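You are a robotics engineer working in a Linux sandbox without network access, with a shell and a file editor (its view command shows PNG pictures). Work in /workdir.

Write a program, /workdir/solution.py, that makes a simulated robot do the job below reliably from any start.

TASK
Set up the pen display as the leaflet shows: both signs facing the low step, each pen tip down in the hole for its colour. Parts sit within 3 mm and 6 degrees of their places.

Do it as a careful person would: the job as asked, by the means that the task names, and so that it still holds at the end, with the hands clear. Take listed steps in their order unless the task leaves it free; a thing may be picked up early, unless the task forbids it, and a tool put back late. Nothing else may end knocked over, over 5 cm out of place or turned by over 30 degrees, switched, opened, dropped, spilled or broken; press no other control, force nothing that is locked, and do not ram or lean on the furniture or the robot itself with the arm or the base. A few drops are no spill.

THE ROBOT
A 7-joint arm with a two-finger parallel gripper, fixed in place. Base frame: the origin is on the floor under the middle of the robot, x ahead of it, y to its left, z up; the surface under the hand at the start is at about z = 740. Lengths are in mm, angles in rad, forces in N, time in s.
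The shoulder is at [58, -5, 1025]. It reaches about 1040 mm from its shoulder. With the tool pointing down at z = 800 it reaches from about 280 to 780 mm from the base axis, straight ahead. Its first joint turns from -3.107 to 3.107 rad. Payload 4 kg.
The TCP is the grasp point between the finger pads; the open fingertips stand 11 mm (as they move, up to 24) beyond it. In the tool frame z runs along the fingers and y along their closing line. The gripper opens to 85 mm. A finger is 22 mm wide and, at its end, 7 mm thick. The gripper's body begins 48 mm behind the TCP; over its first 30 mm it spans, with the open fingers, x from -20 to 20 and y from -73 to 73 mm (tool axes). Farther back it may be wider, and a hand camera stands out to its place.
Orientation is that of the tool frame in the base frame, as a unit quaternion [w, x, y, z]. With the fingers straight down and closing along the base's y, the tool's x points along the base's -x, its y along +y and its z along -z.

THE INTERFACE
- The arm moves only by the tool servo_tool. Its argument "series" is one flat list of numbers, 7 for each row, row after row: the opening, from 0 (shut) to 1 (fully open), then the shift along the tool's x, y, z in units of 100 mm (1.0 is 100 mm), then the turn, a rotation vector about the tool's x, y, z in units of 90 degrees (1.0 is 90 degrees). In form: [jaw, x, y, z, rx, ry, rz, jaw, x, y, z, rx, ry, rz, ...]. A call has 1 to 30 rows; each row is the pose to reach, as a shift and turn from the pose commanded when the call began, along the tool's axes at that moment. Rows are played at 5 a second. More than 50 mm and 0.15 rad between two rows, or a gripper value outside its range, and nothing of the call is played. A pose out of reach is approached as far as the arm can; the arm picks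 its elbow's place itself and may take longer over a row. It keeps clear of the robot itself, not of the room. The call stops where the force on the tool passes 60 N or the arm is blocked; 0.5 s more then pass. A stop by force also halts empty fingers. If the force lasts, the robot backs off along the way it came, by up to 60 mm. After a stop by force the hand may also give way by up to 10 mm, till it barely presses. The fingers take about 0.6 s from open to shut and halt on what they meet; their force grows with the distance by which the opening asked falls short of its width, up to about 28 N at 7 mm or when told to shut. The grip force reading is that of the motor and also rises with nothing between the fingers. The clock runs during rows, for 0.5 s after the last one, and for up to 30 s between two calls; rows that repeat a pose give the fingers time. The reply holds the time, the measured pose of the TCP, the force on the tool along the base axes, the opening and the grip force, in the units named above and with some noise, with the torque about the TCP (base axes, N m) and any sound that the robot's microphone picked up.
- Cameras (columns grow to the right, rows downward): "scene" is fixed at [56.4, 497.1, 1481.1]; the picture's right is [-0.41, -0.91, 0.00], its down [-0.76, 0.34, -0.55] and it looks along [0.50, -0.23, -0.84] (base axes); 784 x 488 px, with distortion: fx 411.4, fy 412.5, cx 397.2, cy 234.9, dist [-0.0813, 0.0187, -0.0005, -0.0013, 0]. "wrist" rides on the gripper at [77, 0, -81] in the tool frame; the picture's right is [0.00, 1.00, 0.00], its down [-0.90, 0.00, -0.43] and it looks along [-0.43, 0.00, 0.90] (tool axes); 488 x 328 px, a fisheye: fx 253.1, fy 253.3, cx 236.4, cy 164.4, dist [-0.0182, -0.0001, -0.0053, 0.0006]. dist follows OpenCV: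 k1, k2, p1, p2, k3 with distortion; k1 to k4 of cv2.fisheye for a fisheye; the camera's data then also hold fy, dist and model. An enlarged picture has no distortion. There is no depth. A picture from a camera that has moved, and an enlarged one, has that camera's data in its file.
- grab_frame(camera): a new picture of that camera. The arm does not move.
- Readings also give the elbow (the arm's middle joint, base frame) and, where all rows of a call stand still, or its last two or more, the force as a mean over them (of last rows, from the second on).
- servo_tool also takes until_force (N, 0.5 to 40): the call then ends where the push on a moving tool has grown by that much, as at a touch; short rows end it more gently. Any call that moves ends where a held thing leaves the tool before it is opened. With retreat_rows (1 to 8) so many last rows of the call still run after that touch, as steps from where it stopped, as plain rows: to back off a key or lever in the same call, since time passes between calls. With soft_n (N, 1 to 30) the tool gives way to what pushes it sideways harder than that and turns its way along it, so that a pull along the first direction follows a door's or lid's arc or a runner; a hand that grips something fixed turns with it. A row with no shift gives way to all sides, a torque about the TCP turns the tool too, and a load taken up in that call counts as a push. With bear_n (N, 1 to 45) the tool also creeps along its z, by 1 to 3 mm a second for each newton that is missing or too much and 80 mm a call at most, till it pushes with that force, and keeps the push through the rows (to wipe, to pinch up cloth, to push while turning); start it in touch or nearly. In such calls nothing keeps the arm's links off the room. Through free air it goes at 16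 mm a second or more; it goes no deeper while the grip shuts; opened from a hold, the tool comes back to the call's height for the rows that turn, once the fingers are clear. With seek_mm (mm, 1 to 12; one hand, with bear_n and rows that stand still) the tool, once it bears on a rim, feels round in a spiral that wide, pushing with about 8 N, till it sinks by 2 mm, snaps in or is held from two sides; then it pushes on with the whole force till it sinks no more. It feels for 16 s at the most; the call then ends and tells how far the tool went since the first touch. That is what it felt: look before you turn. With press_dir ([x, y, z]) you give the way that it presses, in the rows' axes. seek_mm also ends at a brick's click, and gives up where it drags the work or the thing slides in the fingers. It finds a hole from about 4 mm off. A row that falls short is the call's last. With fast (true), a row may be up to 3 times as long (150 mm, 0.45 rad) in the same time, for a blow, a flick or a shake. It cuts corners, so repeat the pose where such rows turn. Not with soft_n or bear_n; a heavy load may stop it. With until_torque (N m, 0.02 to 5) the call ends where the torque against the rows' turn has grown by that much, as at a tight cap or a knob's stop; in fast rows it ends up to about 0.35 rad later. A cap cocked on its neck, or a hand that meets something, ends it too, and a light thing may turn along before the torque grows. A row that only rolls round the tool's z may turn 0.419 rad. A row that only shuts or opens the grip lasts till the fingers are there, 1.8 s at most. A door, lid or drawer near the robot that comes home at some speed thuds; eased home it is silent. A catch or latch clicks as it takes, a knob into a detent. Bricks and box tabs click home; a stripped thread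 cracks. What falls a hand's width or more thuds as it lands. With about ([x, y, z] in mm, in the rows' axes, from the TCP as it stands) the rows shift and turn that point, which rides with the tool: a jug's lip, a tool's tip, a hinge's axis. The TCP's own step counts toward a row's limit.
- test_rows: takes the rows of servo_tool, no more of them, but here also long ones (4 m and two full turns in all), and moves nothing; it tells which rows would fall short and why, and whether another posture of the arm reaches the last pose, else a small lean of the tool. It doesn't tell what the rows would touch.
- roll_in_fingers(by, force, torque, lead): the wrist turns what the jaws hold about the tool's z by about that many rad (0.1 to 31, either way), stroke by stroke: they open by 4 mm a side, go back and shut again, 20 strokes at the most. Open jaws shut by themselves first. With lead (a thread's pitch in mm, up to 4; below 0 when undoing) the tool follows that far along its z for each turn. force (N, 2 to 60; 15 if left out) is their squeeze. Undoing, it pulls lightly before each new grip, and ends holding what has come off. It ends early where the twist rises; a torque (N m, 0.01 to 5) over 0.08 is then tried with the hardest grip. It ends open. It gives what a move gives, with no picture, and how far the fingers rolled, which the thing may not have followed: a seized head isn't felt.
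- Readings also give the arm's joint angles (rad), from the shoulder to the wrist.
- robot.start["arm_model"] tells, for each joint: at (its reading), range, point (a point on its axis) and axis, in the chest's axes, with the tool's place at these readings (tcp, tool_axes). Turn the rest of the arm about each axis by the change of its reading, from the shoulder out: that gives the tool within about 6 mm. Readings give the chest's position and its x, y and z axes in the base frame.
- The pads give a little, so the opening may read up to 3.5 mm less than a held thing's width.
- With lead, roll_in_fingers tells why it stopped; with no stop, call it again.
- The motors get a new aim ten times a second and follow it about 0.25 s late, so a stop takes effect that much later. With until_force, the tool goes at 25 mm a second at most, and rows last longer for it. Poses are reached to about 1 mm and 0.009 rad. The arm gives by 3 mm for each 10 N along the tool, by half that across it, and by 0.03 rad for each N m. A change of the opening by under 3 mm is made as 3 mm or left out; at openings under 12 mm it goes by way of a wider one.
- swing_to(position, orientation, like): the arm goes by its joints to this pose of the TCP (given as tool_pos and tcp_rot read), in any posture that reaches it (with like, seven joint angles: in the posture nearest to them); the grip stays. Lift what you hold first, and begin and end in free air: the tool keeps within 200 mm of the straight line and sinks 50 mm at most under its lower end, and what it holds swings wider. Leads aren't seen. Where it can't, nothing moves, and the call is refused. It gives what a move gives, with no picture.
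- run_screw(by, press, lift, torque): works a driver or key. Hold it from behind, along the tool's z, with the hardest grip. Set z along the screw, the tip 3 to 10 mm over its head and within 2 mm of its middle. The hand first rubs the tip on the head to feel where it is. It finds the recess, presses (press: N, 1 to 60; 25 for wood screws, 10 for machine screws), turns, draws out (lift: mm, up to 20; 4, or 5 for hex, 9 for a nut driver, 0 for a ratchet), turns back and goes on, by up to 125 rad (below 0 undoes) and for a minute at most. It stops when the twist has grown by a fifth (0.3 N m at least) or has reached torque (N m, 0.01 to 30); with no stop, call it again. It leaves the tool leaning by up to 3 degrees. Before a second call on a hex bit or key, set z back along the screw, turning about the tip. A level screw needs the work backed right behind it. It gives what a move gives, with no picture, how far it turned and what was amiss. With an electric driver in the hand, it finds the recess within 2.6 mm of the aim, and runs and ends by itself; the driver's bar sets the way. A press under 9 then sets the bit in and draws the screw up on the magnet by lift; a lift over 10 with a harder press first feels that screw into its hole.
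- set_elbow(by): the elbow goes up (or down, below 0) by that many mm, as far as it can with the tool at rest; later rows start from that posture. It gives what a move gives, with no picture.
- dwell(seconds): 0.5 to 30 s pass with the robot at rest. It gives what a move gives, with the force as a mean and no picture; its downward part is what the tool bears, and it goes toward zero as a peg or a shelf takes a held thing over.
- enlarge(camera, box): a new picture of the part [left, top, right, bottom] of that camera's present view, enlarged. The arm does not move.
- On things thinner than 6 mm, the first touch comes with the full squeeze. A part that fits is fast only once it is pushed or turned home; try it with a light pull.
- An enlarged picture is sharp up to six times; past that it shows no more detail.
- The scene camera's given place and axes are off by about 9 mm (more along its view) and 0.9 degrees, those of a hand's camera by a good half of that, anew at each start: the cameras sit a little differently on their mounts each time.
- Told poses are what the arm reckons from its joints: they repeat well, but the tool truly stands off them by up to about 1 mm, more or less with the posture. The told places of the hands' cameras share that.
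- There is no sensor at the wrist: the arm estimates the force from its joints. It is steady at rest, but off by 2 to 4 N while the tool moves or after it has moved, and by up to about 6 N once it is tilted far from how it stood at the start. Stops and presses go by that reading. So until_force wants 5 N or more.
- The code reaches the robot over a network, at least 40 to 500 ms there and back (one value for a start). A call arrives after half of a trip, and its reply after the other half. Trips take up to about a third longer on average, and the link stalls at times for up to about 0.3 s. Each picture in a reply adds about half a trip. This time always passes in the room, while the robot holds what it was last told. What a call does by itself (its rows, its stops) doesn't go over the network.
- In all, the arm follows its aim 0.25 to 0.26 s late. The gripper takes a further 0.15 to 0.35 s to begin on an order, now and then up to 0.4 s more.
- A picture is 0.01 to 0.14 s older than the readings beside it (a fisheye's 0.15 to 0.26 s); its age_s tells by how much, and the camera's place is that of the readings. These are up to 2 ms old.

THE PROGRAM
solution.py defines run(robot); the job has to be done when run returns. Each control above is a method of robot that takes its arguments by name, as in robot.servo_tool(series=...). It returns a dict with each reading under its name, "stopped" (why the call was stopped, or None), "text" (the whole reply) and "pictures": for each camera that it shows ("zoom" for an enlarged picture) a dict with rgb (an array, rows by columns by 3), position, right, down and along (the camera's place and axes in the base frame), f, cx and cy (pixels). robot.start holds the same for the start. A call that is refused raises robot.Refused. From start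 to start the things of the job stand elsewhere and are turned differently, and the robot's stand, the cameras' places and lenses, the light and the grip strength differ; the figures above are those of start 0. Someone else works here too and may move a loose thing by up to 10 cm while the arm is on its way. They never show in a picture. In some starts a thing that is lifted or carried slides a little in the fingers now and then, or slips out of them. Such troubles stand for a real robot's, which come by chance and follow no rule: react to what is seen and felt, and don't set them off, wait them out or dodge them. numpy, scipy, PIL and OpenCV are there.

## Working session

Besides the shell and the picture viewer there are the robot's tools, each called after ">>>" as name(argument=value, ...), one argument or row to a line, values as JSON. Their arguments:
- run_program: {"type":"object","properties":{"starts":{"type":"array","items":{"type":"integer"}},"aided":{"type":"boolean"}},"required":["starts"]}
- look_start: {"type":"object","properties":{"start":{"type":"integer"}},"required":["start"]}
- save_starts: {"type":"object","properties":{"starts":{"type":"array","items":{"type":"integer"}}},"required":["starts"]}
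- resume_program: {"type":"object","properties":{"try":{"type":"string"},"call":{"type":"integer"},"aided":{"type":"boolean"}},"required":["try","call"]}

Start 0 reads:
t: 0.0
tool_pos: [410.6, 135.7, 1013.9]
tcp_rot: [0.0, -0.002, 1.0, 0.0]
force: [0.0, 0.0, 0.0]
wrist_torque: [0.0, 0.0, 0.0]
grip_width: 85.3
gripper_force: 0.0
joint angles: [-0.316, 0.311, -0.887, 1.723, 0.253, 1.229, 2.512]
elbow: [175.0, -46.1, 1427.1]
chest position: [0.1, -0.0, 1024.7]
chest axes: [[1.0, 0.0004, 0.0], [-0.0004, 1.0, 0.0], [0.0, 0.0, 1.0]]
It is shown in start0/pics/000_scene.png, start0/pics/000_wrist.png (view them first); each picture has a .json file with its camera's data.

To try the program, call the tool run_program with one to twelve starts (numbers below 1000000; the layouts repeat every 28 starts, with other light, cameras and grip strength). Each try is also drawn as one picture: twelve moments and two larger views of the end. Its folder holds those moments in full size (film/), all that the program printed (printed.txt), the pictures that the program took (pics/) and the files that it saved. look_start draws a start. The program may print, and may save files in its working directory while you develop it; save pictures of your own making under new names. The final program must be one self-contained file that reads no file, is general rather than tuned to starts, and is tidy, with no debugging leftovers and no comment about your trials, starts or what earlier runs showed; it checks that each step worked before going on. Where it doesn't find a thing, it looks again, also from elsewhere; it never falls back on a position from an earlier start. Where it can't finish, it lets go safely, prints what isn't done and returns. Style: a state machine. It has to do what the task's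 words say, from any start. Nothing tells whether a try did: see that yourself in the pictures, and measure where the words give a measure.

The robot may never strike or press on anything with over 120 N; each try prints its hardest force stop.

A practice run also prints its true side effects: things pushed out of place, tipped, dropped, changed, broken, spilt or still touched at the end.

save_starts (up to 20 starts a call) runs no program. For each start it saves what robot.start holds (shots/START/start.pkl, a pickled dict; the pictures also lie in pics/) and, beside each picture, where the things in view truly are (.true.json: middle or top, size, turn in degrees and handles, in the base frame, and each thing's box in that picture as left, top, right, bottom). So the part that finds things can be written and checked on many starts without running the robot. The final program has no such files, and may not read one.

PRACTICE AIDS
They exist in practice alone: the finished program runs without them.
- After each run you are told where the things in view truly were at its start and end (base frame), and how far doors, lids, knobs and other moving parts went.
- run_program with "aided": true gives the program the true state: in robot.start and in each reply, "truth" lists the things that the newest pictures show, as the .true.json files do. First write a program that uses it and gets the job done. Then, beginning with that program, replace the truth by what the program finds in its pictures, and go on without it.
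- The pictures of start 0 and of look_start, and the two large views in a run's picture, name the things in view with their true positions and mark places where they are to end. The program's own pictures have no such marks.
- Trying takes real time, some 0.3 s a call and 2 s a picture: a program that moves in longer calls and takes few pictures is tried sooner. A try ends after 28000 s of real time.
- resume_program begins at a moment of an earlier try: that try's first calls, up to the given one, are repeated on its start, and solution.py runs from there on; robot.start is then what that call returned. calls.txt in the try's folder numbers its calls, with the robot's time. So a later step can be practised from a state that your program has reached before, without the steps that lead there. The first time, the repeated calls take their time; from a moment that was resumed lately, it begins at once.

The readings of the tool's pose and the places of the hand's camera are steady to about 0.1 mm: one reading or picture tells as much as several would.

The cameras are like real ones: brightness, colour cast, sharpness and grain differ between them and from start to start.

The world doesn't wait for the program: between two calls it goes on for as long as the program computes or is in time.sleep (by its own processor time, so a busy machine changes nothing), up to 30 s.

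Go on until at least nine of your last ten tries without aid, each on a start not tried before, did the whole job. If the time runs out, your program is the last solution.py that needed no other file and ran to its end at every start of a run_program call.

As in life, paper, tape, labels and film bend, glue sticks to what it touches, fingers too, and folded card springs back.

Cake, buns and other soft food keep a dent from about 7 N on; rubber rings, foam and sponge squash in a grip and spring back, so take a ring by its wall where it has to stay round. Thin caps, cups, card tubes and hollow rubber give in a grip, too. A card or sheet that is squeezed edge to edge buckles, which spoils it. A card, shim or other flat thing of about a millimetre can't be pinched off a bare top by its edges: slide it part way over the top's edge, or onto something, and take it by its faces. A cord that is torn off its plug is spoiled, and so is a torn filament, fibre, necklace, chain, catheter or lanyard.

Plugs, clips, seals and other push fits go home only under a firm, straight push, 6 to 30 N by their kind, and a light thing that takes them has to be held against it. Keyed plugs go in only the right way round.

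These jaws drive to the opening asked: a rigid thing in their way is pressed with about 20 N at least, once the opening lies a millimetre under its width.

```bash
cd /workdir; ls -laR . | head -50; cat start0/pics/*.json; nproc; free -g; python3 -c "import cv2, scipy, numpy; print(cv2.__version__, scipy.__version__, numpy.__version__)"
```

```text
.:
total 16
drwxr-xr-x  4 agent agent 4096 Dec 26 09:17 .
drwxr-xr-x 22 root  root  4096 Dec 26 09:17 ..
drwxr-xr-x  2 agent agent 4096 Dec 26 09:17 pics
drwxr-xr-x  3 agent agent 4096 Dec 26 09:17 start0

./pics:
total 8
drwxr-xr-x 2 agent agent 4096 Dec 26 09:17 .
drwxr-xr-x 4 agent agent 4096 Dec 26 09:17 ..

./start0:
total 12
drwxr-xr-x 3 agent agent 4096 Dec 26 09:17 .
drwxr-xr-x 4 agent agent 4096 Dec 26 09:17 ..
drwxr-xr-x 2 agent agent 4096 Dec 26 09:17 pics

./start0/pics:
total 844
drwxr-xr-x 2 agent agent   4096 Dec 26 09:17 .
drwxr-xr-x 3 agent agent   4096 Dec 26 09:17 ..
-rw-r--r-- 1 agent agent    276 Jan  1  1970 000_scene.json
-rw-r--r-- 1 agent agent 597191 Jan  1  1970 000_scene.png
-rw-r--r-- 1 agent agent    270 Jan  1  1970 000_wrist.json
-rw-r--r-- 1 agent agent 246598 Jan  1  1970 000_wrist.png
{"position": [56.4, 497.1, 1481.1], "right": [-0.4122, -0.9111, 0.0], "down": [-0.7614, 0.3445, -0.5491], "along": [0.5003, -0.2264, -0.8358], "f": 411.4, "cx": 397.2, "cy": 234.9, "fy": 412.5, "dist": [-0.0813, 0.0187, -0.0005, -0.0013, 0], "model": "radial", "age_s": 0.119}{"position": [333.4, 135.3, 1095.4], "right": [-0.005, 1.0, 0.0024], "down": [0.9024, 0.0035, 0.4308], "along": [0.4308, 0.0043, -0.9024], "f": 253.1, "cx": 236.4, "cy": 164.4, "fy": 253.3, "dist": [-0.0182, -0.0001, -0.0053, 0.0006], "model": "fisheye", "age_s": 0.238}2
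               total        used        free      shared  buff/cache   available
Mem:               3           0           3           0           0           3
Swap:              0           0           0
4.12.0 1.16.1 2.3.5
```

View /workdir/start0/pics/000_scene.png

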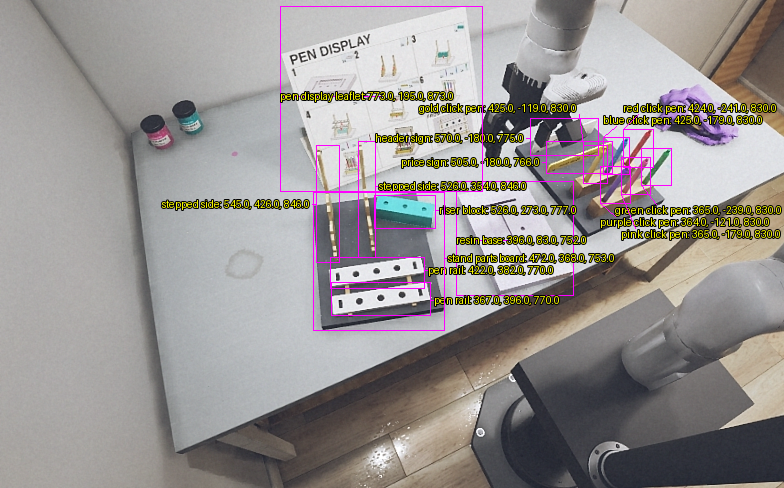

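View /workdir/start0/pics/000_wrist.png

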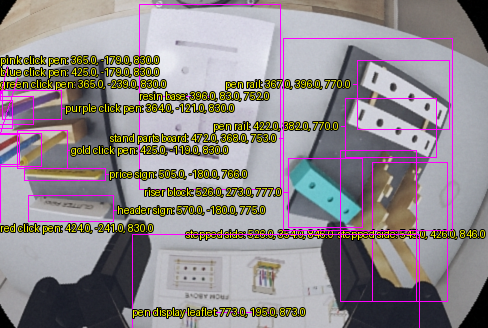

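>>> save_starts(
  starts=[0,1,2,3,4,5,6,7,8,9,10,11,12,13],
)

```text
shots/0: start.pkl, pics/000_scene.true.json, pics/000_wrist.true.json
shots/1: start.pkl, pics/000_scene.true.json, pics/000_wrist.true.json
shots/2: start.pkl, pics/000_scene.true.json, pics/000_wrist.true.json
shots/3: start.pkl, pics/000_scene.true.json, pics/000_wrist.true.json
shots/4: start.pkl, pics/000_scene.true.json, pics/000_wrist.true.json
shots/5: start.pkl, pics/000_scene.true.json, pics/000_wrist.true.json
shots/6: start.pkl, pics/000_scene.true.json, pics/000_wrist.true.json
shots/7: start.pkl, pics/000_scene.true.json, pics/000_wrist.true.json
shots/8: start.pkl, pics/000_scene.true.json, pics/000_wrist.true.json
shots/9: start.pkl, pics/000_scene.true.json, pics/000_wrist.true.json
shots/10: start.pkl, pics/000_scene.true.json, pics/000_wrist.true.json
shots/11: start.pkl, pics/000_scene.true.json, pics/000_wrist.true.json
shots/12: start.pkl, pics/000_scene.true.json, pics/000_wrist.true.json
shots/13: start.pkl, pics/000_scene.true.json, pics/000_wrist.true.json
```

>>> look_start(
  start=1,
)

```text
t: 0.0
tool_pos: [168.6, 427.5, 1045.9]
tcp_rot: [0.0, 0.0, 1.0, 0.0]
force: [0.0, 0.0, 0.0]
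wrist_torque: [0.0, 0.0, 0.0]
grip_width: 85.3
gripper_force: 0.1
joint angles: [1.335, 0.325, 0.023, 1.466, -0.007, 1.353, 1.831]
elbow: [96.0, 129.0, 1424.1]
chest position: [-0.2, -0.0, 1024.8]
chest axes: [[1.0, 0.0, 0.0], [0.0, 1.0, 0.0], [0.0, 0.0, 1.0]]
pictures: runs/002_start1/pics/000_scene.png, runs/002_start1/pics/000_wrist.png
```

```bash
cd /workdir; ls -R shots/0; cat shots/0/pics/000_scene.true.json; echo; cat shots/0/pics/000_wrist.true.json | head -c 1500; python3 -c "
import pickle
s=pickle.load(open('shots/0/start.pkl','rb'))
for k,v in s.items():
    if k=='pictures':
        for c,p in v.items(): print(c,{a:(b if a!='rgb' else b.shape) for a,b in p.items()})
    else: print(k,v)
"
```

```text
shots/0:
pics
start.pkl

shots/0/pics:
000_scene.json
000_scene.png
000_scene.true.json
000_wrist.json
000_wrist.png
000_wrist.true.json
{"time_s": 0.0, "things": [{"name": "resin base", "centre": [396.0, 83.0, 752.0], "size": [240.0, 160.0, 24.0], "yaw": -9.0, "tilt": 0, "foot_top_z": [740.0, 764.0], "box": [456, 181, 573, 295]}, {"name": "stepped side", "centre": [545.0, 426.0, 846.0], "size": [6.0, 134.0, 204.0], "yaw": -105.0, "tilt": 0, "foot_top_z": [744.0, 948.0], "box": [316, 145, 339, 262]}, {"name": "stepped side", "centre": [526.0, 354.0, 846.0], "size": [6.0, 134.0, 204.0], "yaw": -105.0, "tilt": 0, "foot_top_z": [744.0, 948.0], "box": [358, 141, 375, 257]}, {"name": "riser block", "centre": [526.0, 273.0, 777.0], "size": [120.0, 36.0, 38.0], "yaw": 54.0, "tilt": 0, "foot_top_z": [758.0, 796.0], "box": [374, 195, 435, 228]}, {"name": "pen rail", "centre": [367.0, 396.0, 770.0], "size": [180.0, 36.0, 8.0], "yaw": -105.0, "tilt": 0, "foot_top_z": [766.0, 774.0], "box": [331, 282, 430, 315]}, {"name": "pen rail", "centre": [422.0, 382.0, 770.0], "size":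 [180.0, 36.0, 8.0], "yaw": -105.0, "tilt": 0, "foot_top_z": [766.0, 774.0], "box": [330, 257, 424, 288]}, {"name": "header sign", "centre": [570.0, -180.0, 775.0], "size": [190.0, 4.0, 50.0], "yaw": -90.0, "tilt": 0, "foot_top_z": [750.0, 800.0], "box": [530, 118, 598, 155]}, {"name": "price sign", "centre": [505.0, -180.0, 766.0], "size": [190.0, 4.0, 32.0], "yaw": -90.0, "tilt": 0, "foot_top_z": [750.0, 782.0], "box": [546, 141, 612, 173]}, {"name": "green click pen", "centre": [365.0, -239.0, 830.0], "size": [11.0, 11.0, 145.0], "yaw": -90.0, "tilt": 1, "foot_top_z": [758.0, 903.0], "box": [641, 148, 671, 185]}, {"name": "blue click pen", "centre": [425.0, -179.0, 830.0], "size": [11.0, 11.0, 145.0], "yaw": -90.0, "tilt": 1, "foot_top_z": [758.0, 903.0], "box": [603, 137, 629, 174]}, {"name": "purple click pen", "centre": [364.0, -121.0, 830.0], "size": [11.0, 11.0, 145.0], "yaw": -90.0, "tilt": 1, "foot_top_z": [758.0, 903.0], "box": [600, 166, 630, 203]}, {"name": "red click pen", "centre": [424.0, -241.0, 830.0], "size": [11.0, 11.0, 145.0], "yaw": -90.0, "tilt": 1, "foot_top_z": [758.0, 903.0], "box": [623, 129, 653, 167]}, {"name": "gold click pen", "centre": [425.0, -119.0, 830.0], "size": [11.0, 11.0, 145.0], "yaw": -90.0, "tilt": 1, "foot_top_z": [758.0, 903.0], "box": [583, 145, 607, 183]}, {"name": "pink click pen", "centre": [365.0, -179.0, 830.0], "size": [11.0, 11.0, 145.0], "yaw": -90.0, "tilt": 1, "foot_top_z": [758.0, 903.0], "box": [621, 157, 650, 194]}, {"name": "stand parts board", "centre": [472.0, 368.0, 753.0], "size": [230.0, 280.0, 26.0], "yaw": -105.0, "tilt": 0, "foot_top_z": [740.0, 766.0], "box": [313, 192, 444, 330]}, {"name": "pen display leaflet", "centre": [773.0, 195.0, 873.0], "size": [420.0, 193.0, 265.0], "yaw": -89.0, "tilt": 0, "foot_top_z":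 [740.0, 1005.0], "box": [280, 6, 482, 191]}]}
{"time_s": 0.0, "things": [{"name": "resin base", "centre": [396.0, 83.0, 752.0], "size": [240.0, 160.0, 24.0], "yaw": -9.0, "tilt": 0, "foot_top_z": [740.0, 764.0], "box": [139, 4, 280, 189]}, {"name": "stepped side", "centre": [545.0, 426.0, 846.0], "size": [6.0, 134.0, 204.0], "yaw": -105.0, "tilt": 0, "foot_top_z": [744.0, 948.0], "box": [372, 162, 447, 301]}, {"name": "stepped side", "centre": [526.0, 354.0, 846.0], "size": [6.0, 134.0, 204.0], "yaw": -105.0, "tilt": 0, "foot_top_z": [744.0, 948.0], "box": [340, 150, 416, 301]}, {"name": "riser block", "centre": [526.0, 273.0, 777.0], "size": [120.0, 36.0, 38.0], "yaw": 54.0, "tilt": 0, "foot_top_z": [758.0, 796.0], "box": [288, 158, 362, 227]}, {"name": "pen rail", "centre": [367.0, 396.0, 770.0], "size": [180.0, 36.0, 8.0], "yaw": -105.0, "tilt": 0, "foot_top_z": [766.0, 774.0], "box": [357, 60, 449, 129]}, {"name": "pen rail", "centre": [422.0, 382.0, 770.0], "size": [180.0, 36.0, 8.0], "yaw": -105.0, "tilt": 0, "foot_top_z": [766.0, 774.0], "box": [345, 98, 436, 157]}, {"name": "header sign", "centre": [570.0, -180.0, 775.0], "size": [190.0, 4.0, 50.0], "yaw": -90.0, "tilt": 0, "foot_top_z": [750.0, 800.0], "box": [28, 195, 113, 221]}, {"name": "price sign", "centre": [505.0, -180.0, 766.0], "size": [190.0, 4.0, 32.0], "yaw": -90.0, "tilt": 0, "foot_top_z": [750.0, 782.0], "box": [24, 168, 105, 180]}, {"name": "green click pen", "centre": [365.0, -239.0, 830.0], "size": [11.0, 11.0, 145.0], "yaw": -90.0, "tilt": 1, "stopped None
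text t: 0.0
tool_pos: [410.6, 135.7, 1013.9]
tcp_rot: [0.0, -0.002, 1.0, 0.0]
force: [0.0, 0.0, 0.0]
wrist_torque: [0.0, 0.0, 0.0]
grip_width: 85.3
gripper_force: 0.0
joint angles: [-0.316, 0.311, -0.887, 1.723, 0.253, 1.229, 2.512]
elbow: [175.0, -46.1, 1427.1]
chest position: [0.1, -0.0, 1024.7]
chest axes: [[1.0, 0.0004, 0.0], [-0.0004, 1.0, 0.0], [0.0, 0.0, 1.0]]
t 0.0
tool_pos [410.6, 135.7, 1013.9]
tcp_rot [0.0, -0.002, 1.0, 0.0]
force [0.0, 0.0, 0.0]
wrist_torque [0.0, 0.0, 0.0]
grip_width 85.3
gripper_force 0.0
joint angles [-0.316, 0.311, -0.887, 1.723, 0.253, 1.229, 2.512]
elbow [175.0, -46.1, 1427.1]
chest position [0.1, -0.0, 1024.7]
chest axes [[1.0, 0.0004, 0.0], [-0.0004, 1.0, 0.0], [0.0, 0.0, 1.0]]
scene {'position': array([  56.4,  497.1, 1481.1]), 'right': array([-0.4122, -0.9111,  0.    ]), 'down': array([-0.7614,  0.3445, -0.5491]), 'along': array([ 0.5003, -0.2264, -0.8358]), 'f': 411.4, 'cx': 397.2, 'cy': 234.9, 'fy': 412.5, 'dist': array([-0.0813,  0.0187, -0.0005, -0.0013,  0.    ]), 'model': 'radial', 'age_s': 0.119, 'rgb': (488, 784, 3)}
wrist {'position': array([ 333.4,  135.3, 1095.4]), 'right': array([-0.005 ,  1.    ,  0.0024]), 'down': array([0.9024, 0.0035, 0.4308]), 'along': array([ 0.4308,  0.0043, -0.9024]), 'f': 253.1, 'cx': 236.4, 'cy': 164.4, 'fy': 253.3, 'dist': array([-0.0182, -0.0001, -0.0053,  0.0006]), 'model': 'fisheye', 'age_s': 0.238, 'rgb': (328, 488, 3)}
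arm_model {'at': [-0.31538, 0.3098, -0.88628, 1.72247, 0.25307, 1.22871, 2.51118], 'range': [[-3.05433, 3.05433], [-2.19911, 2.19911], [-3.05433, 3.05433], [0.03491, 2.53073], [-3.05433, 3.05433], [-2.04204, 2.04204], [-3.05433, 3.05433]], 'point': [[60.0, 0.0, -128.4], [58.3, -5.1, 0.0], [117.3, -31.1, 200.4], [175.1, -45.7, 402.2], [330.2, 75.9, 334.0], [410.6, 135.1, 298.6], [410.6, 135.4, 131.2]], 'axis': [[0.0, 0.0, 1.0], [0.3101, 0.9507, 0.0], [-0.2898, 0.0945, -0.9524], [-0.5053, 0.83, 0.2362], [-0.7597, -0.5577, 0.3344], [-0.5917, 0.8062, 0.0003], [-0.0007, -0.0008, 1.0]], 'slides': [False, False, False, False, False, False, False], 'tcp': [410.7, 135.5, -10.9], 'tool_axes': [[-1.0, -0.0028, -0.0007], [-0.0028, 1.0, 0.0008], [0.0007, 0.0008, -1.0]]}
```

View /workdir/runs/002_start1/pics/000_scene.png

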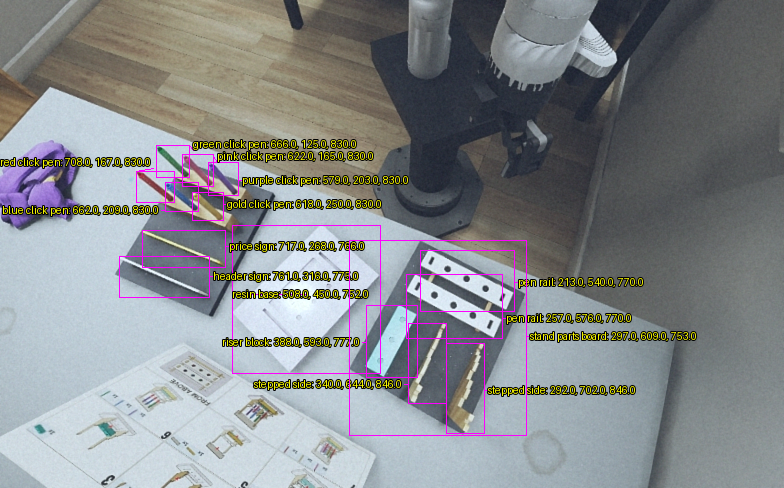

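>>> save_starts(
  starts=[14,15,16,17,18,19,20,21,22,23,24,25,26,27],
)

```text
shots/14: start.pkl, pics/000_scene.true.json, pics/000_wrist.true.json
shots/15: start.pkl, pics/000_scene.true.json, pics/000_wrist.true.json
shots/16: start.pkl, pics/000_scene.true.json, pics/000_wrist.true.json
shots/17: start.pkl, pics/000_scene.true.json, pics/000_wrist.true.json
shots/18: start.pkl, pics/000_scene.true.json, pics/000_wrist.true.json
shots/19: start.pkl, pics/000_scene.true.json, pics/000_wrist.true.json
shots/20: start.pkl, pics/000_scene.true.json, pics/000_wrist.true.json
shots/21: start.pkl, pics/000_scene.true.json, pics/000_wrist.true.json
shots/22: start.pkl, pics/000_scene.true.json, pics/000_wrist.true.json
shots/23: start.pkl, pics/000_scene.true.json, pics/000_wrist.true.json
shots/24: start.pkl, pics/000_scene.true.json, pics/000_wrist.true.json
shots/25: start.pkl, pics/000_scene.true.json, pics/000_wrist.true.json
shots/26: start.pkl, pics/000_scene.true.json, pics/000_wrist.true.json
shots/27: start.pkl, pics/000_scene.true.json, pics/000_wrist.true.json
```

```bash
cd /workdir; mkdir -p dev; cat > dev/mont.py <<'E'
import pickle, numpy as np, cv2, json
for g in range(0,28,6):
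    ims=[]
    for i in range(g,g+6):
        if i<28:
            s=pickle.load(open(f'shots/{i}/start.pkl','rb'))
            im=s['pictures']['scene']['rgb'].copy()
            im=cv2.resize(im,(784,488))
            cv2.putText(im,str(i),(10,30),0,1,(255,0,0),2)
        else: im=np.zeros((488,784,3),np.uint8)
        ims.append(im)
    M=np.vstack([np.hstack(ims[k:k+2]) for k in (0,2,4)])
    cv2.imwrite(f'dev/m{g}.png',M[:,:,::-1])
for i in range(28):
    s=pickle.load(open(f'shots/{i}/start.pkl','rb'))
    p=s['pictures']['scene']
    print(i,s['tool_pos'],s['tcp_rot'],p['position'],p['rgb'].shape,p['f'],p['model'], s['pictures']['wrist']['rgb'].shape, s['pictures']['wrist']['f'])
E
python3 dev/mont.py
```

```text
0 [410.6, 135.7, 1013.9] [0.0, -0.002, 1.0, 0.0] [  56.4  497.1 1481.1] (488, 784, 3) 411.4 radial (328, 488, 3) 253.1
1 [168.6, 427.5, 1045.9] [0.0, 0.0, 1.0, 0.0] [ 398.4  646.  1479.2] (488, 784, 3) 369.1 radial (328, 488, 3) 253.1
2 [474.2, 21.8, 1008.1] [0.0, 0.0, 1.0, 0.0] [  57.6  502.2 1481.7] (488, 784, 3) 331.5 radial (328, 488, 3) 253.1
3 [355.8, 291.1, 1070.4] [0.0, 0.0, 1.0, 0.0] [ 407.6 -494.1 1483.4] (488, 784, 3) 322.0 radial (328, 488, 3) 253.1
4 [490.7, -232.9, 1001.3] [0.0, 0.0, 1.0, 0.0] [ 226.9 -494.6 1321.9] (488, 784, 3) 378.3 radial (328, 488, 3) 253.1
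5 [474.0, 196.8, 1034.6] [0.001, 0.0, 1.0, 0.0] [ 397.8  643.5 1320.5] (488, 784, 3) 378.2 radial (328, 488, 3) 253.1
6 [442.9, 267.7, 1063.7] [0.001, 0.0, 1.0, 0.001] [ 401.6  645.8 1479.7] (488, 784, 3) 382.0 radial (328, 488, 3) 253.1
7 [319.7, 384.3, 1010.6] [0.0, -0.001, 1.0, -0.001] [ 400.   499.4 1478.5] (488, 784, 3) 358.8 radial (328, 488, 3) 253.1
8 [448.5, -101.4, 1075.3] [0.0, -0.001, 1.0, 0.0] [ 221.6  492.7 1480.3] (488, 784, 3) 434.7 radial (328, 488, 3) 253.1
9 [261.3, 340.9, 1008.6] [0.0, 0.0, 1.0, 0.0] [ 396.5  495.9 1319.7] (488, 784, 3) 437.7 radial (328, 488, 3) 253.1
10 [19.0, 424.1, 1035.5] [0.0, 0.0, 1.0, 0.0] [ 395.8  498.2 1479.3] (488, 784, 3) 434.2 radial (328, 488, 3) 253.1
11 [401.4, 312.3, 1044.6] [0.001, -0.001, 1.0, -0.001] [ 397.9  497.9 1318.8] (488, 784, 3) 388.8 radial (328, 488, 3) 253.1
12 [241.0, 411.4, 1035.6] [0.0, 0.0, 1.0, 0.0] [ 396.3  497.3 1479.3] (488, 784, 3) 353.2 radial (328, 488, 3) 253.1
13 [447.6, 159.9, 1037.6] [0.0, 0.001, 1.0, 0.0] [ 402.2  646.3 1319.2] (488, 784, 3) 301.5 radial (328, 488, 3) 253.1
14 [317.5, 294.8, 1085.1] [0.0, 0.001, 1.0, 0.0] [ 401.5  646.4 1479.5] (488, 784, 3) 319.7 radial (328, 488, 3) 253.1
15 [461.9, 286.5, 1044.2] [0.0, 0.0, 1.0, 0.0] [ 397.6  648.2 1478.8] (488, 784, 3) 335.9 radial (328, 488, 3) 253.1
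16 [481.3, 252.7, 996.7] [0.0, 0.0, 1.0, 0.0] [ 223.4 -639.8 1324.9] (488, 784, 3) 449.2 radial (328, 488, 3) 253.1
17 [478.4, -84.4, 1040.7] [0.0, 0.0, 1.0, 0.0] [ 220.4  644.3 1480.3] (488, 784, 3) 308.2 radial (328, 488, 3) 253.1
18 [214.7, 437.5, 1044.0] [0.0, 0.0, 1.0, 0.0] [ 393.2  646.5 1321. ] (488, 784, 3) 301.5 radial (328, 488, 3) 253.1
19 [402.6, 152.5, 1043.0] [0.001, 0.001, 1.0, -0.001] [ 395.8  643.4 1320.5] (488, 784, 3) 339.3 radial (328, 488, 3) 253.1
20 [215.8, 410.2, 1017.7] [0.0, -0.001, 1.0, 0.0] [ 399.1  647.4 1478.7] (488, 784, 3) 441.0 radial (328, 488, 3) 253.1
21 [538.2, -77.4, 1028.1] [0.0, -0.001, 1.0, 0.0] [ 401.1  495.5 1319.9] (488, 784, 3) 301.5 radial (328, 488, 3) 253.1
22 [447.3, 106.4, 1104.6] [0.0, 0.0, 1.0, 0.0] [ 400.5  642.7 1480.7] (488, 784, 3) 402.6 radial (328, 488, 3) 253.1
23 [474.9, -60.5, 1016.3] [0.001, 0.0, 1.0, 0.0] [ 394.2  645.1 1481.5] (488, 784, 3) 331.7 radial (328, 488, 3) 253.1
24 [345.5, 346.3, 1008.6] [0.0, 0.0, 1.0, 0.0] [ 401.4  500.4 1318.6] (488, 784, 3) 342.9 radial (328, 488, 3) 253.1
25 [421.9, 287.5, 1087.3] [0.0, 0.0, 1.0, 0.0] [ 402.1 -488.  1487.4] (488, 784, 3) 344.8 radial (328, 488, 3) 253.1
26 [445.7, -113.3, 1066.0] [0.0, 0.0, 1.0, 0.0] [ 401.7  643.5 1320.8] (488, 784, 3) 301.5 radial (328, 488, 3) 253.1
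27 [448.2, 101.1, 1045.6] [-0.001, 0.0, 1.0, 0.001] [ 398.4  496.1 1479.7] (488, 784, 3) 400.9 radial (328, 488, 3) 253.1
```

View /workdir/dev/m0.png

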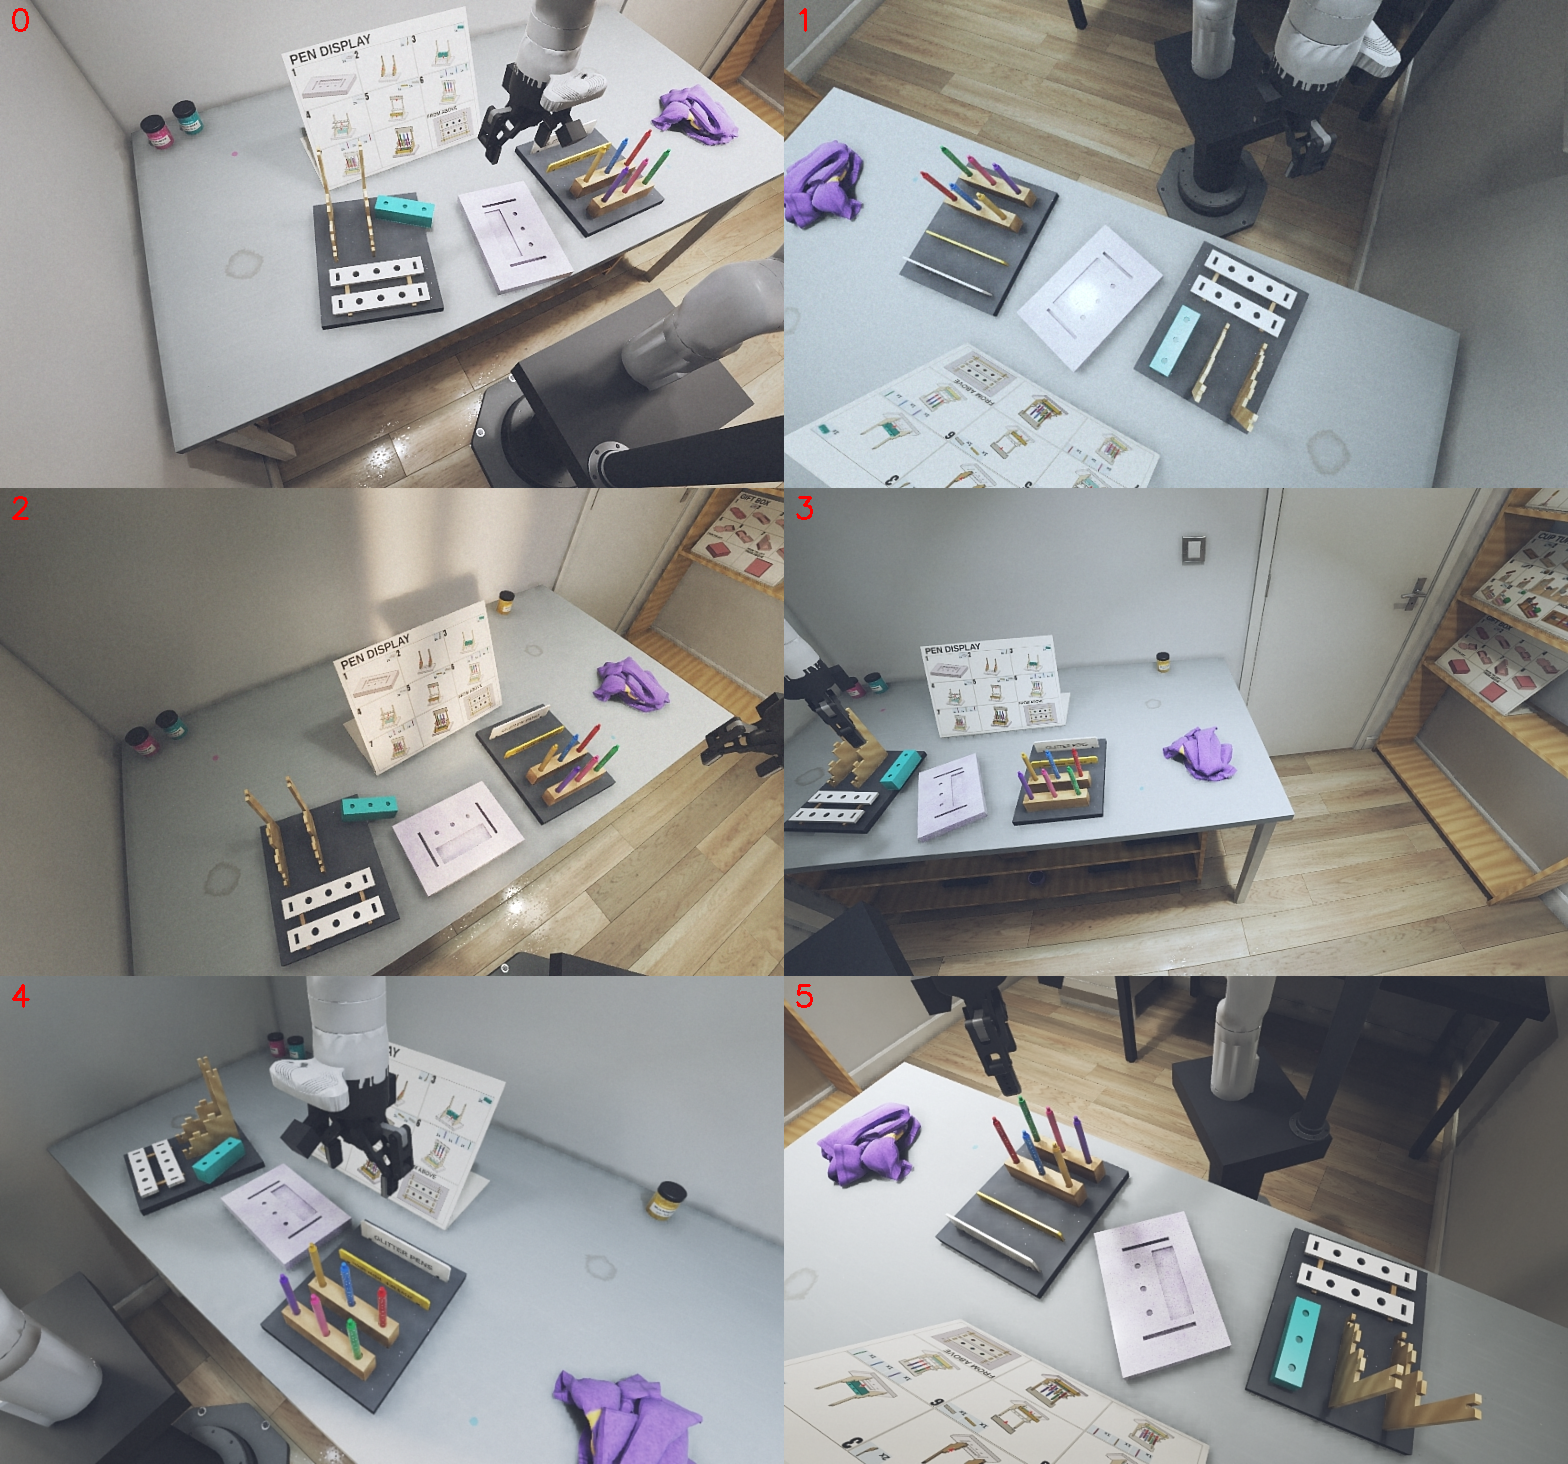

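```bash
cd /workdir; cat > dev/lay.py <<'E'
import json, numpy as np
for i in range(28):
    T={}
    for c in ('scene','wrist'):
        for t in json.load(open(f'shots/{i}/pics/000_{c}.true.json'))['things']:
            T[(t['name'],tuple(t['centre']))]=t
    T=list(T.values())
    def g(n): return [t for t in T if t['name']==n]
    s=f'{i}: '
    for n in ('resin base','stand parts board','riser block','header sign','price sign','pen display leaflet'):
        for t in g(n): s+=f"{n.split()[0]}{[int(v) for v in t['centre']]}@{int(t['yaw'])} "
    print(s)
    print('    ',[t['name'].split()[0] for t in T if 'click' in t['name']], set(t['name'] for t in T if 'click' not in t['name'])-{'resin base','stand parts board','riser block','header sign','price sign','pen display leaflet','pen rail','stepped side'}, set((t['name'][:5],tuple(t['size'])) for t in T if 'click' not in t['name']) if i in (0,1,5) else '')
E
python3 dev/lay.py
```

```text
0: resin[396, 83, 752]@-9 stand[472, 368, 753]@-105 riser[526, 273, 777]@54 header[570, -180, 775]@-90 price[505, -180, 766]@-90 pen[773, 195, 873]@-89 
     ['green', 'blue', 'purple', 'red', 'gold', 'pink'] set() {('price', (190.0, 4.0, 32.0)), ('riser', (120.0, 36.0, 38.0)), ('resin', (240.0, 160.0, 24.0)), ('pen r', (180.0, 36.0, 8.0)), ('stepp', (6.0, 134.0, 204.0)), ('stand', (230.0, 280.0, 26.0)), ('pen d', (420.0, 193.0, 265.0)), ('heade', (190.0, 4.0, 50.0))}
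1: resin[508, 450, 752]@-153 stand[297, 609, 753]@-51 riser[388, 593, 777]@39 header[761, 316, 775]@-42 price[717, 268, 766]@-42 
     ['green', 'blue', 'purple', 'red', 'gold', 'pink'] set() {('price', (190.0, 4.0, 32.0)), ('riser', (120.0, 36.0, 38.0)), ('resin', (240.0, 160.0, 24.0)), ('pen r', (180.0, 36.0, 8.0)), ('stepp', (6.0, 134.0, 204.0)), ('stand', (230.0, 280.0, 26.0)), ('heade', (190.0, 4.0, 50.0))}
2: resin[332, 449, 752]@133 riser[330, 651, 774]@-64 header[666, 339, 775]@-49 price[617, 296, 766]@-49 
     ['green', 'blue', 'purple', 'red', 'gold', 'pink'] {'pen and sign board'} 
3: resin[430, 335, 752]@-112 stand[268, 573, 753]@-53 riser[373, 514, 777]@-140 header[742, 205, 775]@-45 price[697, 159, 766]@-45 
     ['green', 'blue', 'purple', 'red', 'gold', 'pink'] set() 
4: resin[508, 13, 752]@-97 riser[510, 235, 777]@12 header[564, -253, 775]@-87 price[499, -256, 766]@-87 pen[773, -65, 873]@-90 
     ['green', 'blue', 'purple', 'red', 'gold', 'pink'] {'pen and sign board'} 
5: resin[359, 425, 752]@88 riser[197, 576, 777]@49 header[601, 276, 775]@-45 price[555, 230, 766]@-45 
     ['green', 'blue', 'purple', 'red', 'gold', 'pink'] {'pen and sign board'} {('price', (190.0, 4.0, 32.0)), ('riser', (120.0, 36.0, 38.0)), ('resin', (240.0, 160.0, 24.0)), ('pen r', (180.0, 36.0, 8.0)), ('stepp', (6.0, 134.0, 204.0)), ('pen a', (230.0, 280.0, 58.0)), ('heade', (190.0, 4.0, 50.0))}
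6: resin[451, 375, 752]@139 riser[310, 531, 777]@7 header[707, 240, 775]@-45 price[661, 194, 766]@-45 pen[642, 573, 873]@-52 
     ['green', 'blue', 'purple', 'red', 'gold', 'pink'] {'pen and sign board'} 
7: resin[362, 298, 752]@161 stand[202, 527, 753]@-45 riser[293, 520, 777]@45 header[684, 209, 775]@-49 price[635, 166, 766]@-49 pen[563, 617, 873]@-57 
     ['green', 'blue', 'purple', 'red', 'gold', 'pink'] set() 
8: resin[475, 106, 752]@-96 riser[535, 299, 777]@-3 header[570, -180, 775]@-90 price[505, -180, 766]@-90 pen[791, 56, 873]@-74 
     ['green', 'blue', 'purple', 'red', 'gold', 'pink'] {'pen and sign board'} 
9: resin[355, 366, 752]@18 stand[141, 553, 753]@-48 riser[233, 540, 777]@42 header[645, 243, 775]@-46 price[598, 199, 766]@-46 
     ['green', 'blue', 'purple', 'red', 'gold', 'pink'] {'pen and sign board'} 
10: resin[254, 414, 752]@10 stand[94, 651, 753]@-50 riser[185, 636, 777]@40 header[562, 305, 775]@-49 price[513, 262, 766]@-49 
     ['green', 'blue', 'purple', 'red', 'gold', 'pink'] set() 
11: resin[401, 333, 752]@-23 stand[244, 572, 753]@-46 riser[336, 563, 777]@44 header[718, 248, 775]@-46 price[672, 203, 766]@-46 
     ['green', 'blue', 'purple', 'red', 'gold', 'pink'] {'pen and sign board'} 
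12: resin[364, 321, 752]@79 stand[203, 540, 753]@-45 riser[295, 533, 777]@45 header[657, 210, 775]@-48 price[608, 166, 766]@-48 pen[607, 520, 873]@-40 
     ['green', 'blue', 'purple', 'red', 'gold', 'pink'] set() 
13: resin[458, 382, 752]@75 riser[364, 595, 777]@46 header[758, 278, 775]@-47 price[711, 234, 766]@-47 
     ['green', 'blue', 'purple', 'red', 'gold', 'pink'] {'pen and sign board'} 
14: resin[454, 455, 752]@-127 riser[322, 602, 775]@-40 header[703, 301, 775]@-45 price[656, 255, 766]@-45 
     ['green', 'blue', 'purple', 'red', 'gold', 'pink'] set() 
15: resin[436, 457, 752]@36 riser[294, 651, 777]@41 header[672, 346, 775]@-45 price[626, 301, 766]@-45 
     ['green', 'blue', 'purple', 'red', 'gold', 'pink'] {'pen and sign board'} 
16: resin[442, 33, 752]@-177 stand[471, 324, 753]@-91 riser[533, 215, 777]@-82 header[596, -288, 775]@-98 price[532, -279, 766]@-98 pen[784, -20, 873]@-88 
     ['green', 'blue', 'purple', 'red', 'gold', 'pink'] set() 
17: resin[406, 406, 752]@142 riser[194, 546, 777]@-163 header[636, 240, 775]@-45 price[590, 194, 766]@-45 
     ['green', 'blue', 'purple', 'red', 'gold', 'pink'] {'pen and sign board'} 
18: resin[295, 482, 752]@-147 stand[95, 633, 753]@-45 riser[187, 626, 777]@45 header[593, 329, 775]@-53 price[541, 290, 766]@-53 
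     ['green', 'blue', 'purple', 'red', 'gold', 'pink'] {'pen and sign board'} 
19: resin[370, 368, 752]@-53 riser[255, 538, 777]@47 header[660, 238, 775]@-51 price[609, 197, 766]@-51 
     ['green', 'blue', 'purple', 'red', 'gold', 'pink'] {'pen and sign board'} 
20: resin[425, 399, 752]@-139 stand[252, 605, 753]@-27 riser[341, 627, 777]@63 header[679, 324, 775]@-41 price[636, 275, 766]@-41 
     ['green', 'blue', 'purple', 'red', 'gold', 'pink'] set() 
21: resin[483, 320, 752]@33 riser[367, 466, 777]@171 header[708, 169, 775]@-50 price[658, 127, 766]@-50 
     ['green', 'blue', 'purple', 'red', 'gold', 'pink'] {'pen and sign board'} 
22: resin[476, 323, 752]@-31 riser[303, 470, 777]@49 header[704, 157, 775]@-47 price[657, 113, 766]@-47 
     ['green', 'blue', 'purple', 'red', 'gold', 'pink'] {'pen and sign board'} 
23: resin[432, 329, 752]@-132 riser[382, 514, 777]@143 header[740, 261, 775]@-49 price[691, 218, 766]@-49 
     ['green', 'blue', 'purple', 'red', 'gold', 'pink'] {'pen and sign board'} 
24: resin[432, 359, 752]@-120 stand[198, 530, 753]@-44 riser[290, 525, 777]@46 header[697, 224, 775]@-50 price[647, 182, 766]@-50 pen[677, 515, 873]@-40 
     ['green', 'blue', 'purple', 'red', 'gold', 'pink'] set() 
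25: resin[358, 274, 752]@48 riser[286, 510, 777]@33 header[700, 231, 775]@-48 price[651, 188, 766]@-48 pen[670, 538, 873]@-45 
     ['green', 'blue', 'purple', 'red', 'gold', 'pink'] {'pen and sign board'} 
26: resin[413, 279, 752]@45 riser[305, 476, 777]@85 header[699, 234, 775]@-50 price[650, 192, 766]@-50 
     ['green', 'blue', 'purple', 'red', 'gold', 'pink'] {'pen and sign board'} 
27: resin[441, 266, 752]@52 riser[322, 458, 777]@-133 header[720, 173, 775]@-50 price[671, 131, 766]@-50 
     ['green', 'blue', 'purple', 'red', 'gold', 'pink'] {'pen and sign board'} 
```

```bash
cd /workdir; cat > solution.py <<'E'
import numpy as np, cv2, json, pickle
def run(robot):
    print(robot.start.keys())
    print(robot.start.get('truth'))
    r=robot.enlarge(camera='scene',box=[275,0,490,195]); print(r['text']); print({k:v for k,v in r['pictures']['zoom'].items() if k!='rgb'}, r['pictures']['zoom']['rgb'].shape)
    for b in ([280,30,380,120],[350,10,480,100],[290,85,400,190],[370,70,480,170],[300,135,450,335],[450,170,580,300],[510,110,680,240]):
        r=robot.enlarge(camera='scene',box=b); print(r['pictures']['zoom']['rgb'].shape, r['t'])
    r=robot.enlarge(camera='wrist',box=[140,230,340,328]); print(r['text']); print({k:v for k,v in r['pictures']['zoom'].items() if k!='rgb'}, r['pictures']['zoom']['rgb'].shape)
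    r=robot.enlarge(camera='wrist',box=[130,0,290,190])
    r=robot.servo_tool(series=[1,0,0,-0.1,0,0,0]); print(r['text'], r['pictures'].keys(), r.keys())
    r=robot.test_rows(series=[1,-3,0,0,0,0,0]); print(r)
E
```

```text
(no output)
```

>>> run_program(
  starts=[0],
  aided=true,
)

```text
start 0: the program crashed; ended at 1 s after 2 calls; force stops 0; side effects: none; picture: runs/004_start0/film.png
truly, at the start (base frame, mm): resin base middle [396.0, 83.0, 752.0], turned -9.0 degrees; stepped side middle [545.0, 426.0, 846.0], turned -105.0 degrees; stepped side middle [526.0, 354.0, 846.0], turned -105.0 degrees; riser block middle [526.0, 273.0, 777.0], turned 54.0 degrees; pen rail middle [367.0, 396.0, 770.0], turned -105.0 degrees; pen rail middle [422.0, 382.0, 770.0], turned -105.0 degrees; header sign middle [570.0, -180.0, 775.0], turned -90.0 degrees; price sign middle [505.0, -180.0, 766.0], turned -90.0 degrees; green click pen middle [365.0, -239.0, 830.0], turned -90.0 degrees; blue click pen middle [425.0, -179.0, 830.0], turned -90.0 degrees; purple click pen middle [364.0, -121.0, 830.0], turned -90.0 degrees; red click pen middle [424.0, -241.0, 830.0], turned -90.0 degrees; gold click pen middle [425.0, -119.0, 830.0], turned -90.0 degrees; pink click pen middle [365.0, -179.0, 830.0], turned -90.0 degrees; stand parts board middle [472.0, 368.0, 753.0], turned -105.0 degrees; pen display leaflet middle [773.0, 195.0, 873.0], turned -89.0 degrees
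truly, at the end (base frame, mm): resin base middle [396.0, 83.0, 752.0], turned -9.0 degrees; stepped side middle [545.0, 426.0, 846.0], turned -105.0 degrees; stepped side middle [526.0, 354.0, 846.0], turned -105.0 degrees; riser block middle [526.0, 273.0, 777.0], turned 54.0 degrees; pen rail middle [367.0, 396.0, 770.0], turned -105.0 degrees; pen rail middle [422.0, 382.0, 770.0], turned -105.0 degrees; header sign middle [570.0, -180.0, 775.0], turned -90.0 degrees; price sign middle [505.0, -180.0, 766.0], turned -90.0 degrees; green click pen middle [365.0, -239.0, 830.0], turned -90.0 degrees; blue click pen middle [425.0, -179.0, 830.0], turned -90.0 degrees; purple click pen middle [364.0, -121.0, 830.0], turned -90.0 degrees; red click pen middle [424.0, -241.0, 830.0], turned -90.0 degrees; gold click pen middle [425.0, -119.0, 830.0], turned -90.0 degrees; pink click pen middle [365.0, -179.0, 830.0], turned -90.0 degrees; stand parts board middle [472.0, 368.0, 753.0], turned -105.0 degrees; pen display leaflet middle [773.0, 195.0, 873.0], turned -89.0 degrees
ntre': [367.0, 396.0, 770.0], 'size': [180.0, 36.0, 8.0], 'yaw': -105.0, 'tilt': 0, 'foot_top_z': [766.0, 774.0]}, {'name': 'pen rail', 'centre': [422.0, 382.0, 770.0], 'size': [180.0, 36.0, 8.0], 'yaw': -105.0, 'tilt': 0, 'foot_top_z': [766.0, 774.0]}, {'name': 'header sign', 'centre': [570.0, -180.0, 775.0], 'size': [190.0, 4.0, 50.0], 'yaw': -90.0, 'tilt': 0, 'foot_top_z': [750.0, 800.0]}, {'name': 'price sign', 'centre': [505.0, -180.0, 766.0], 'size': [190.0, 4.0, 32.0], 'yaw': -90.0, 'tilt': 0, 'foot_top_z': [750.0, 782.0]}, {'name': 'green click pen', 'centre': [365.0, -239.0, 830.0], 'size': [11.0, 11.0, 145.0], 'yaw': -90.0, 'tilt': 1, 'foot_top_z': [758.0, 903.0]}, {'name': 'blue click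 pen', 'centre': [425.0, -179.0, 830.0], 'size': [11.0, 11.0, 145.0], 'yaw': -90.0, 'tilt': 1, 'foot_top_z': [758.0, 903.0]}, {'name': 'purple click pen', 'centre': [364.0, -121.0, 830.0], 'size': [11.0, 11.0, 145.0], 'yaw': -90.0, 'tilt': 1, 'foot_top_z': [758.0, 903.0]}, {'name': 'red click pen', 'centre': [424.0, -241.0, 830.0], 'size': [11.0, 11.0, 145.0], 'yaw': -90.0, 'tilt': 1, 'foot_top_z': [758.0, 903.0]}, {'name': 'gold click pen', 'centre': [425.0, -119.0, 830.0], 'size': [11.0, 11.0, 145.0], 'yaw': -90.0, 'tilt': 1, 'foot_top_z': [758.0, 903.0]}, {'name': 'pink click pen', 'centre': [365.0, -179.0, 830.0], 'size': [11.0, 11.0, 145.0], 'yaw': -90.0, 'tilt': 1, 'foot_top_z': [758.0, 903.0]}, {'name': 'stand parts board', 'centre': [472.0, 368.0, 753.0], 'size': [230.0, 280.0, 26.0], 'yaw': -105.0, 'tilt': 0, 'foot_top_z': [740.0, 766.0]}, {'name': 'pen display leaflet', 'centre': [773.0, 195.0, 873.0], 'size': [420.0, 193.0, 265.0], 'yaw': -89.0, 'tilt': 0, 'foot_top_z': [740.0, 1005.0]}]
2.42 times; it has an f, cx and cy of its own
{'position': array([  56.4,  497.1, 1481.1]), 'right': array([-0.4122, -0.9111,  0.    ]), 'down': array([-0.7614,  0.3445, -0.5491]), 'along': array([ 0.5003, -0.2264, -0.8358]), 'f': 996.1, 'cx': 428.1, 'cy': 584.8, 'age_s': 0.102} (488, 784, 3)
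Traceback (most recent call last):
  File "solution.py", line 7, in run
    r=robot.enlarge(camera='scene',box=b); print(r['pictures']['zoom']['rgb'].shape, r['t'])
                                                                                     ~^^^^^
KeyError: 't'
```

```bash
cd /workdir; sed -i "s/, r\['t'\])/)/" solution.py; ls runs/004_start0 runs/004_start0/*/; cat runs/004_start0/calls.txt
```

```text
runs/004_start0:
calls.txt
film
film.png
pics
printed.txt
solution.py

runs/004_start0/film/:
00_0s.png
01_0s.png
02_0s.png
03_0s.png
04_0s.png
05_0s.png
06_1s.png
07_1s.png
08_1s.png
09_1s.png
10_1s.png
11_1s.png

runs/004_start0/pics/:
000_scene.json
000_scene.png
000_wrist.json
000_wrist.png
001_zoom.json
001_zoom.png
002_zoom.json
002_zoom.png
1 0.1 s enlarge
2 0.5 s enlarge
```

>>> run_program(
  starts=[0],
)

```text
start 0: the program ran to its end; ended at 5 s after 12 calls; force stops 0; side effects: none; picture: runs/005_start0/film.png
truly, at the start (base frame, mm): resin base middle [396.0, 83.0, 752.0], turned -9.0 degrees; stepped side middle [545.0, 426.0, 846.0], turned -105.0 degrees; stepped side middle [526.0, 354.0, 846.0], turned -105.0 degrees; riser block middle [526.0, 273.0, 777.0], turned 54.0 degrees; pen rail middle [367.0, 396.0, 770.0], turned -105.0 degrees; pen rail middle [422.0, 382.0, 770.0], turned -105.0 degrees; header sign middle [570.0, -180.0, 775.0], turned -90.0 degrees; price sign middle [505.0, -180.0, 766.0], turned -90.0 degrees; green click pen middle [365.0, -239.0, 830.0], turned -90.0 degrees; blue click pen middle [425.0, -179.0, 830.0], turned -90.0 degrees; purple click pen middle [364.0, -121.0, 830.0], turned -90.0 degrees; red click pen middle [424.0, -241.0, 830.0], turned -90.0 degrees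; gold click pen middle [425.0, -119.0, 830.0], turned -90.0 degrees; pink click pen middle [365.0, -179.0, 830.0], turned -90.0 degrees; stand parts board middle [472.0, 368.0, 753.0], turned -105.0 degrees; pen display leaflet middle [773.0, 195.0, 873.0], turned -89.0 degrees
truly, at the end (base frame, mm): resin base middle [396.0, 83.0, 752.0], turned -9.0 degrees; stepped side middle [545.0, 426.0, 846.0], turned -105.0 degrees; stepped side middle [526.0, 354.0, 846.0], turned -105.0 degrees; riser block middle [526.0, 273.0, 777.0], turned 54.0 degrees; pen rail middle [367.0, 396.0, 770.0], turned -105.0 degrees; pen rail middle [422.0, 382.0, 770.0], turned -105.0 degrees; header sign middle [570.0, -180.0, 775.0], turned -90.0 degrees; price sign middle [505.0, -180.0, 766.0], turned -90.0 degrees; green click pen middle [365.0, -239.0, 830.0], turned -90.0 degrees; blue click pen middle [425.0, -179.0, 830.0], turned -90.0 degrees; purple click pen middle [364.0, -121.0, 830.0], turned -90.0 degrees; red click pen middle [424.0, -241.0, 830.0], turned -90.0 degrees; gold click pen middle [425.0, -119.0, 830.0], turned -90.0 degrees; pink click pen middle [365.0, -179.0, 830.0], turned -90.0 degrees; stand parts board middle [472.0, 368.0, 753.0], turned -105.0 degrees; pen display leaflet middle [773.0, 195.0, 873.0], turned -89.0 degrees
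dict_keys(['stopped', 'text', 't', 'tool_pos', 'tcp_rot', 'force', 'wrist_torque', 'grip_width', 'gripper_force', 'joint angles', 'elbow', 'chest position', 'chest axes', 'pictures', 'arm_model'])
None
2.42 times; it has an f, cx and cy of its own
{'position': array([  56.4,  497.1, 1481.1]), 'right': array([-0.4122, -0.9111,  0.    ]), 'down': array([-0.7614,  0.3445, -0.5491]), 'along': array([ 0.5003, -0.2264, -0.8358]), 'f': 996.1, 'cx': 428.1, 'cy': 584.8, 'age_s': 0.092} (488, 784, 3)
(488, 784, 3)
(488, 784, 3)
(488, 784, 3)
(488, 784, 3)
(488, 784, 3)
(488, 784, 3)
(488, 784, 3)
1.92 times; it has an f, cx and cy of its own
{'position': array([ 333.4,  135.2, 1095.4]), 'right': array([-0.0046,  1.    ,  0.0025]), 'down': array([0.9024, 0.0031, 0.4308]), 'along': array([ 0.4308,  0.0042, -0.9024]), 'f': 485.6, 'cx': 233.6, 'cy': -21.1, 'age_s': 0.258} (488, 488, 3)
t: 4.7
tool_pos: [410.5, 135.4, 1024.5]
tcp_rot: [0.001, -0.002, 1.0, 0.001]
force: [0.1, -1.0, 1.0]
wrist_torque: [-0.13, 0.07, -0.22]
grip_width: 85.3
gripper_force: 0.2
joint angles: [-0.323, 0.297, -0.892, 1.7, 0.243, 1.258, 2.524]
elbow: [169.8, -44.9, 1429.0]
joints allow a turn about the tool's z of: [5.76, -1.396]
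chest position: [0.1, -0.0, 1024.7]
chest axes: [[1.0, 0.0, 0.0], [0.0, 1.0, 0.0], [0.0, 0.0, 1.0]] dict_keys([]) dict_keys(['stopped', 'text', 't', 'tool_pos', 'tcp_rot', 'force', 'wrist_torque', 'grip_width', 'gripper_force', 'joint angles', 'elbow', "joints allow a turn about the tool's z of", 'chest position', 'chest axes', 'pictures'])
{'stopped': None, 'text': 'every row is in reach', 'every row is in reach': '', 'pictures': {}}
```

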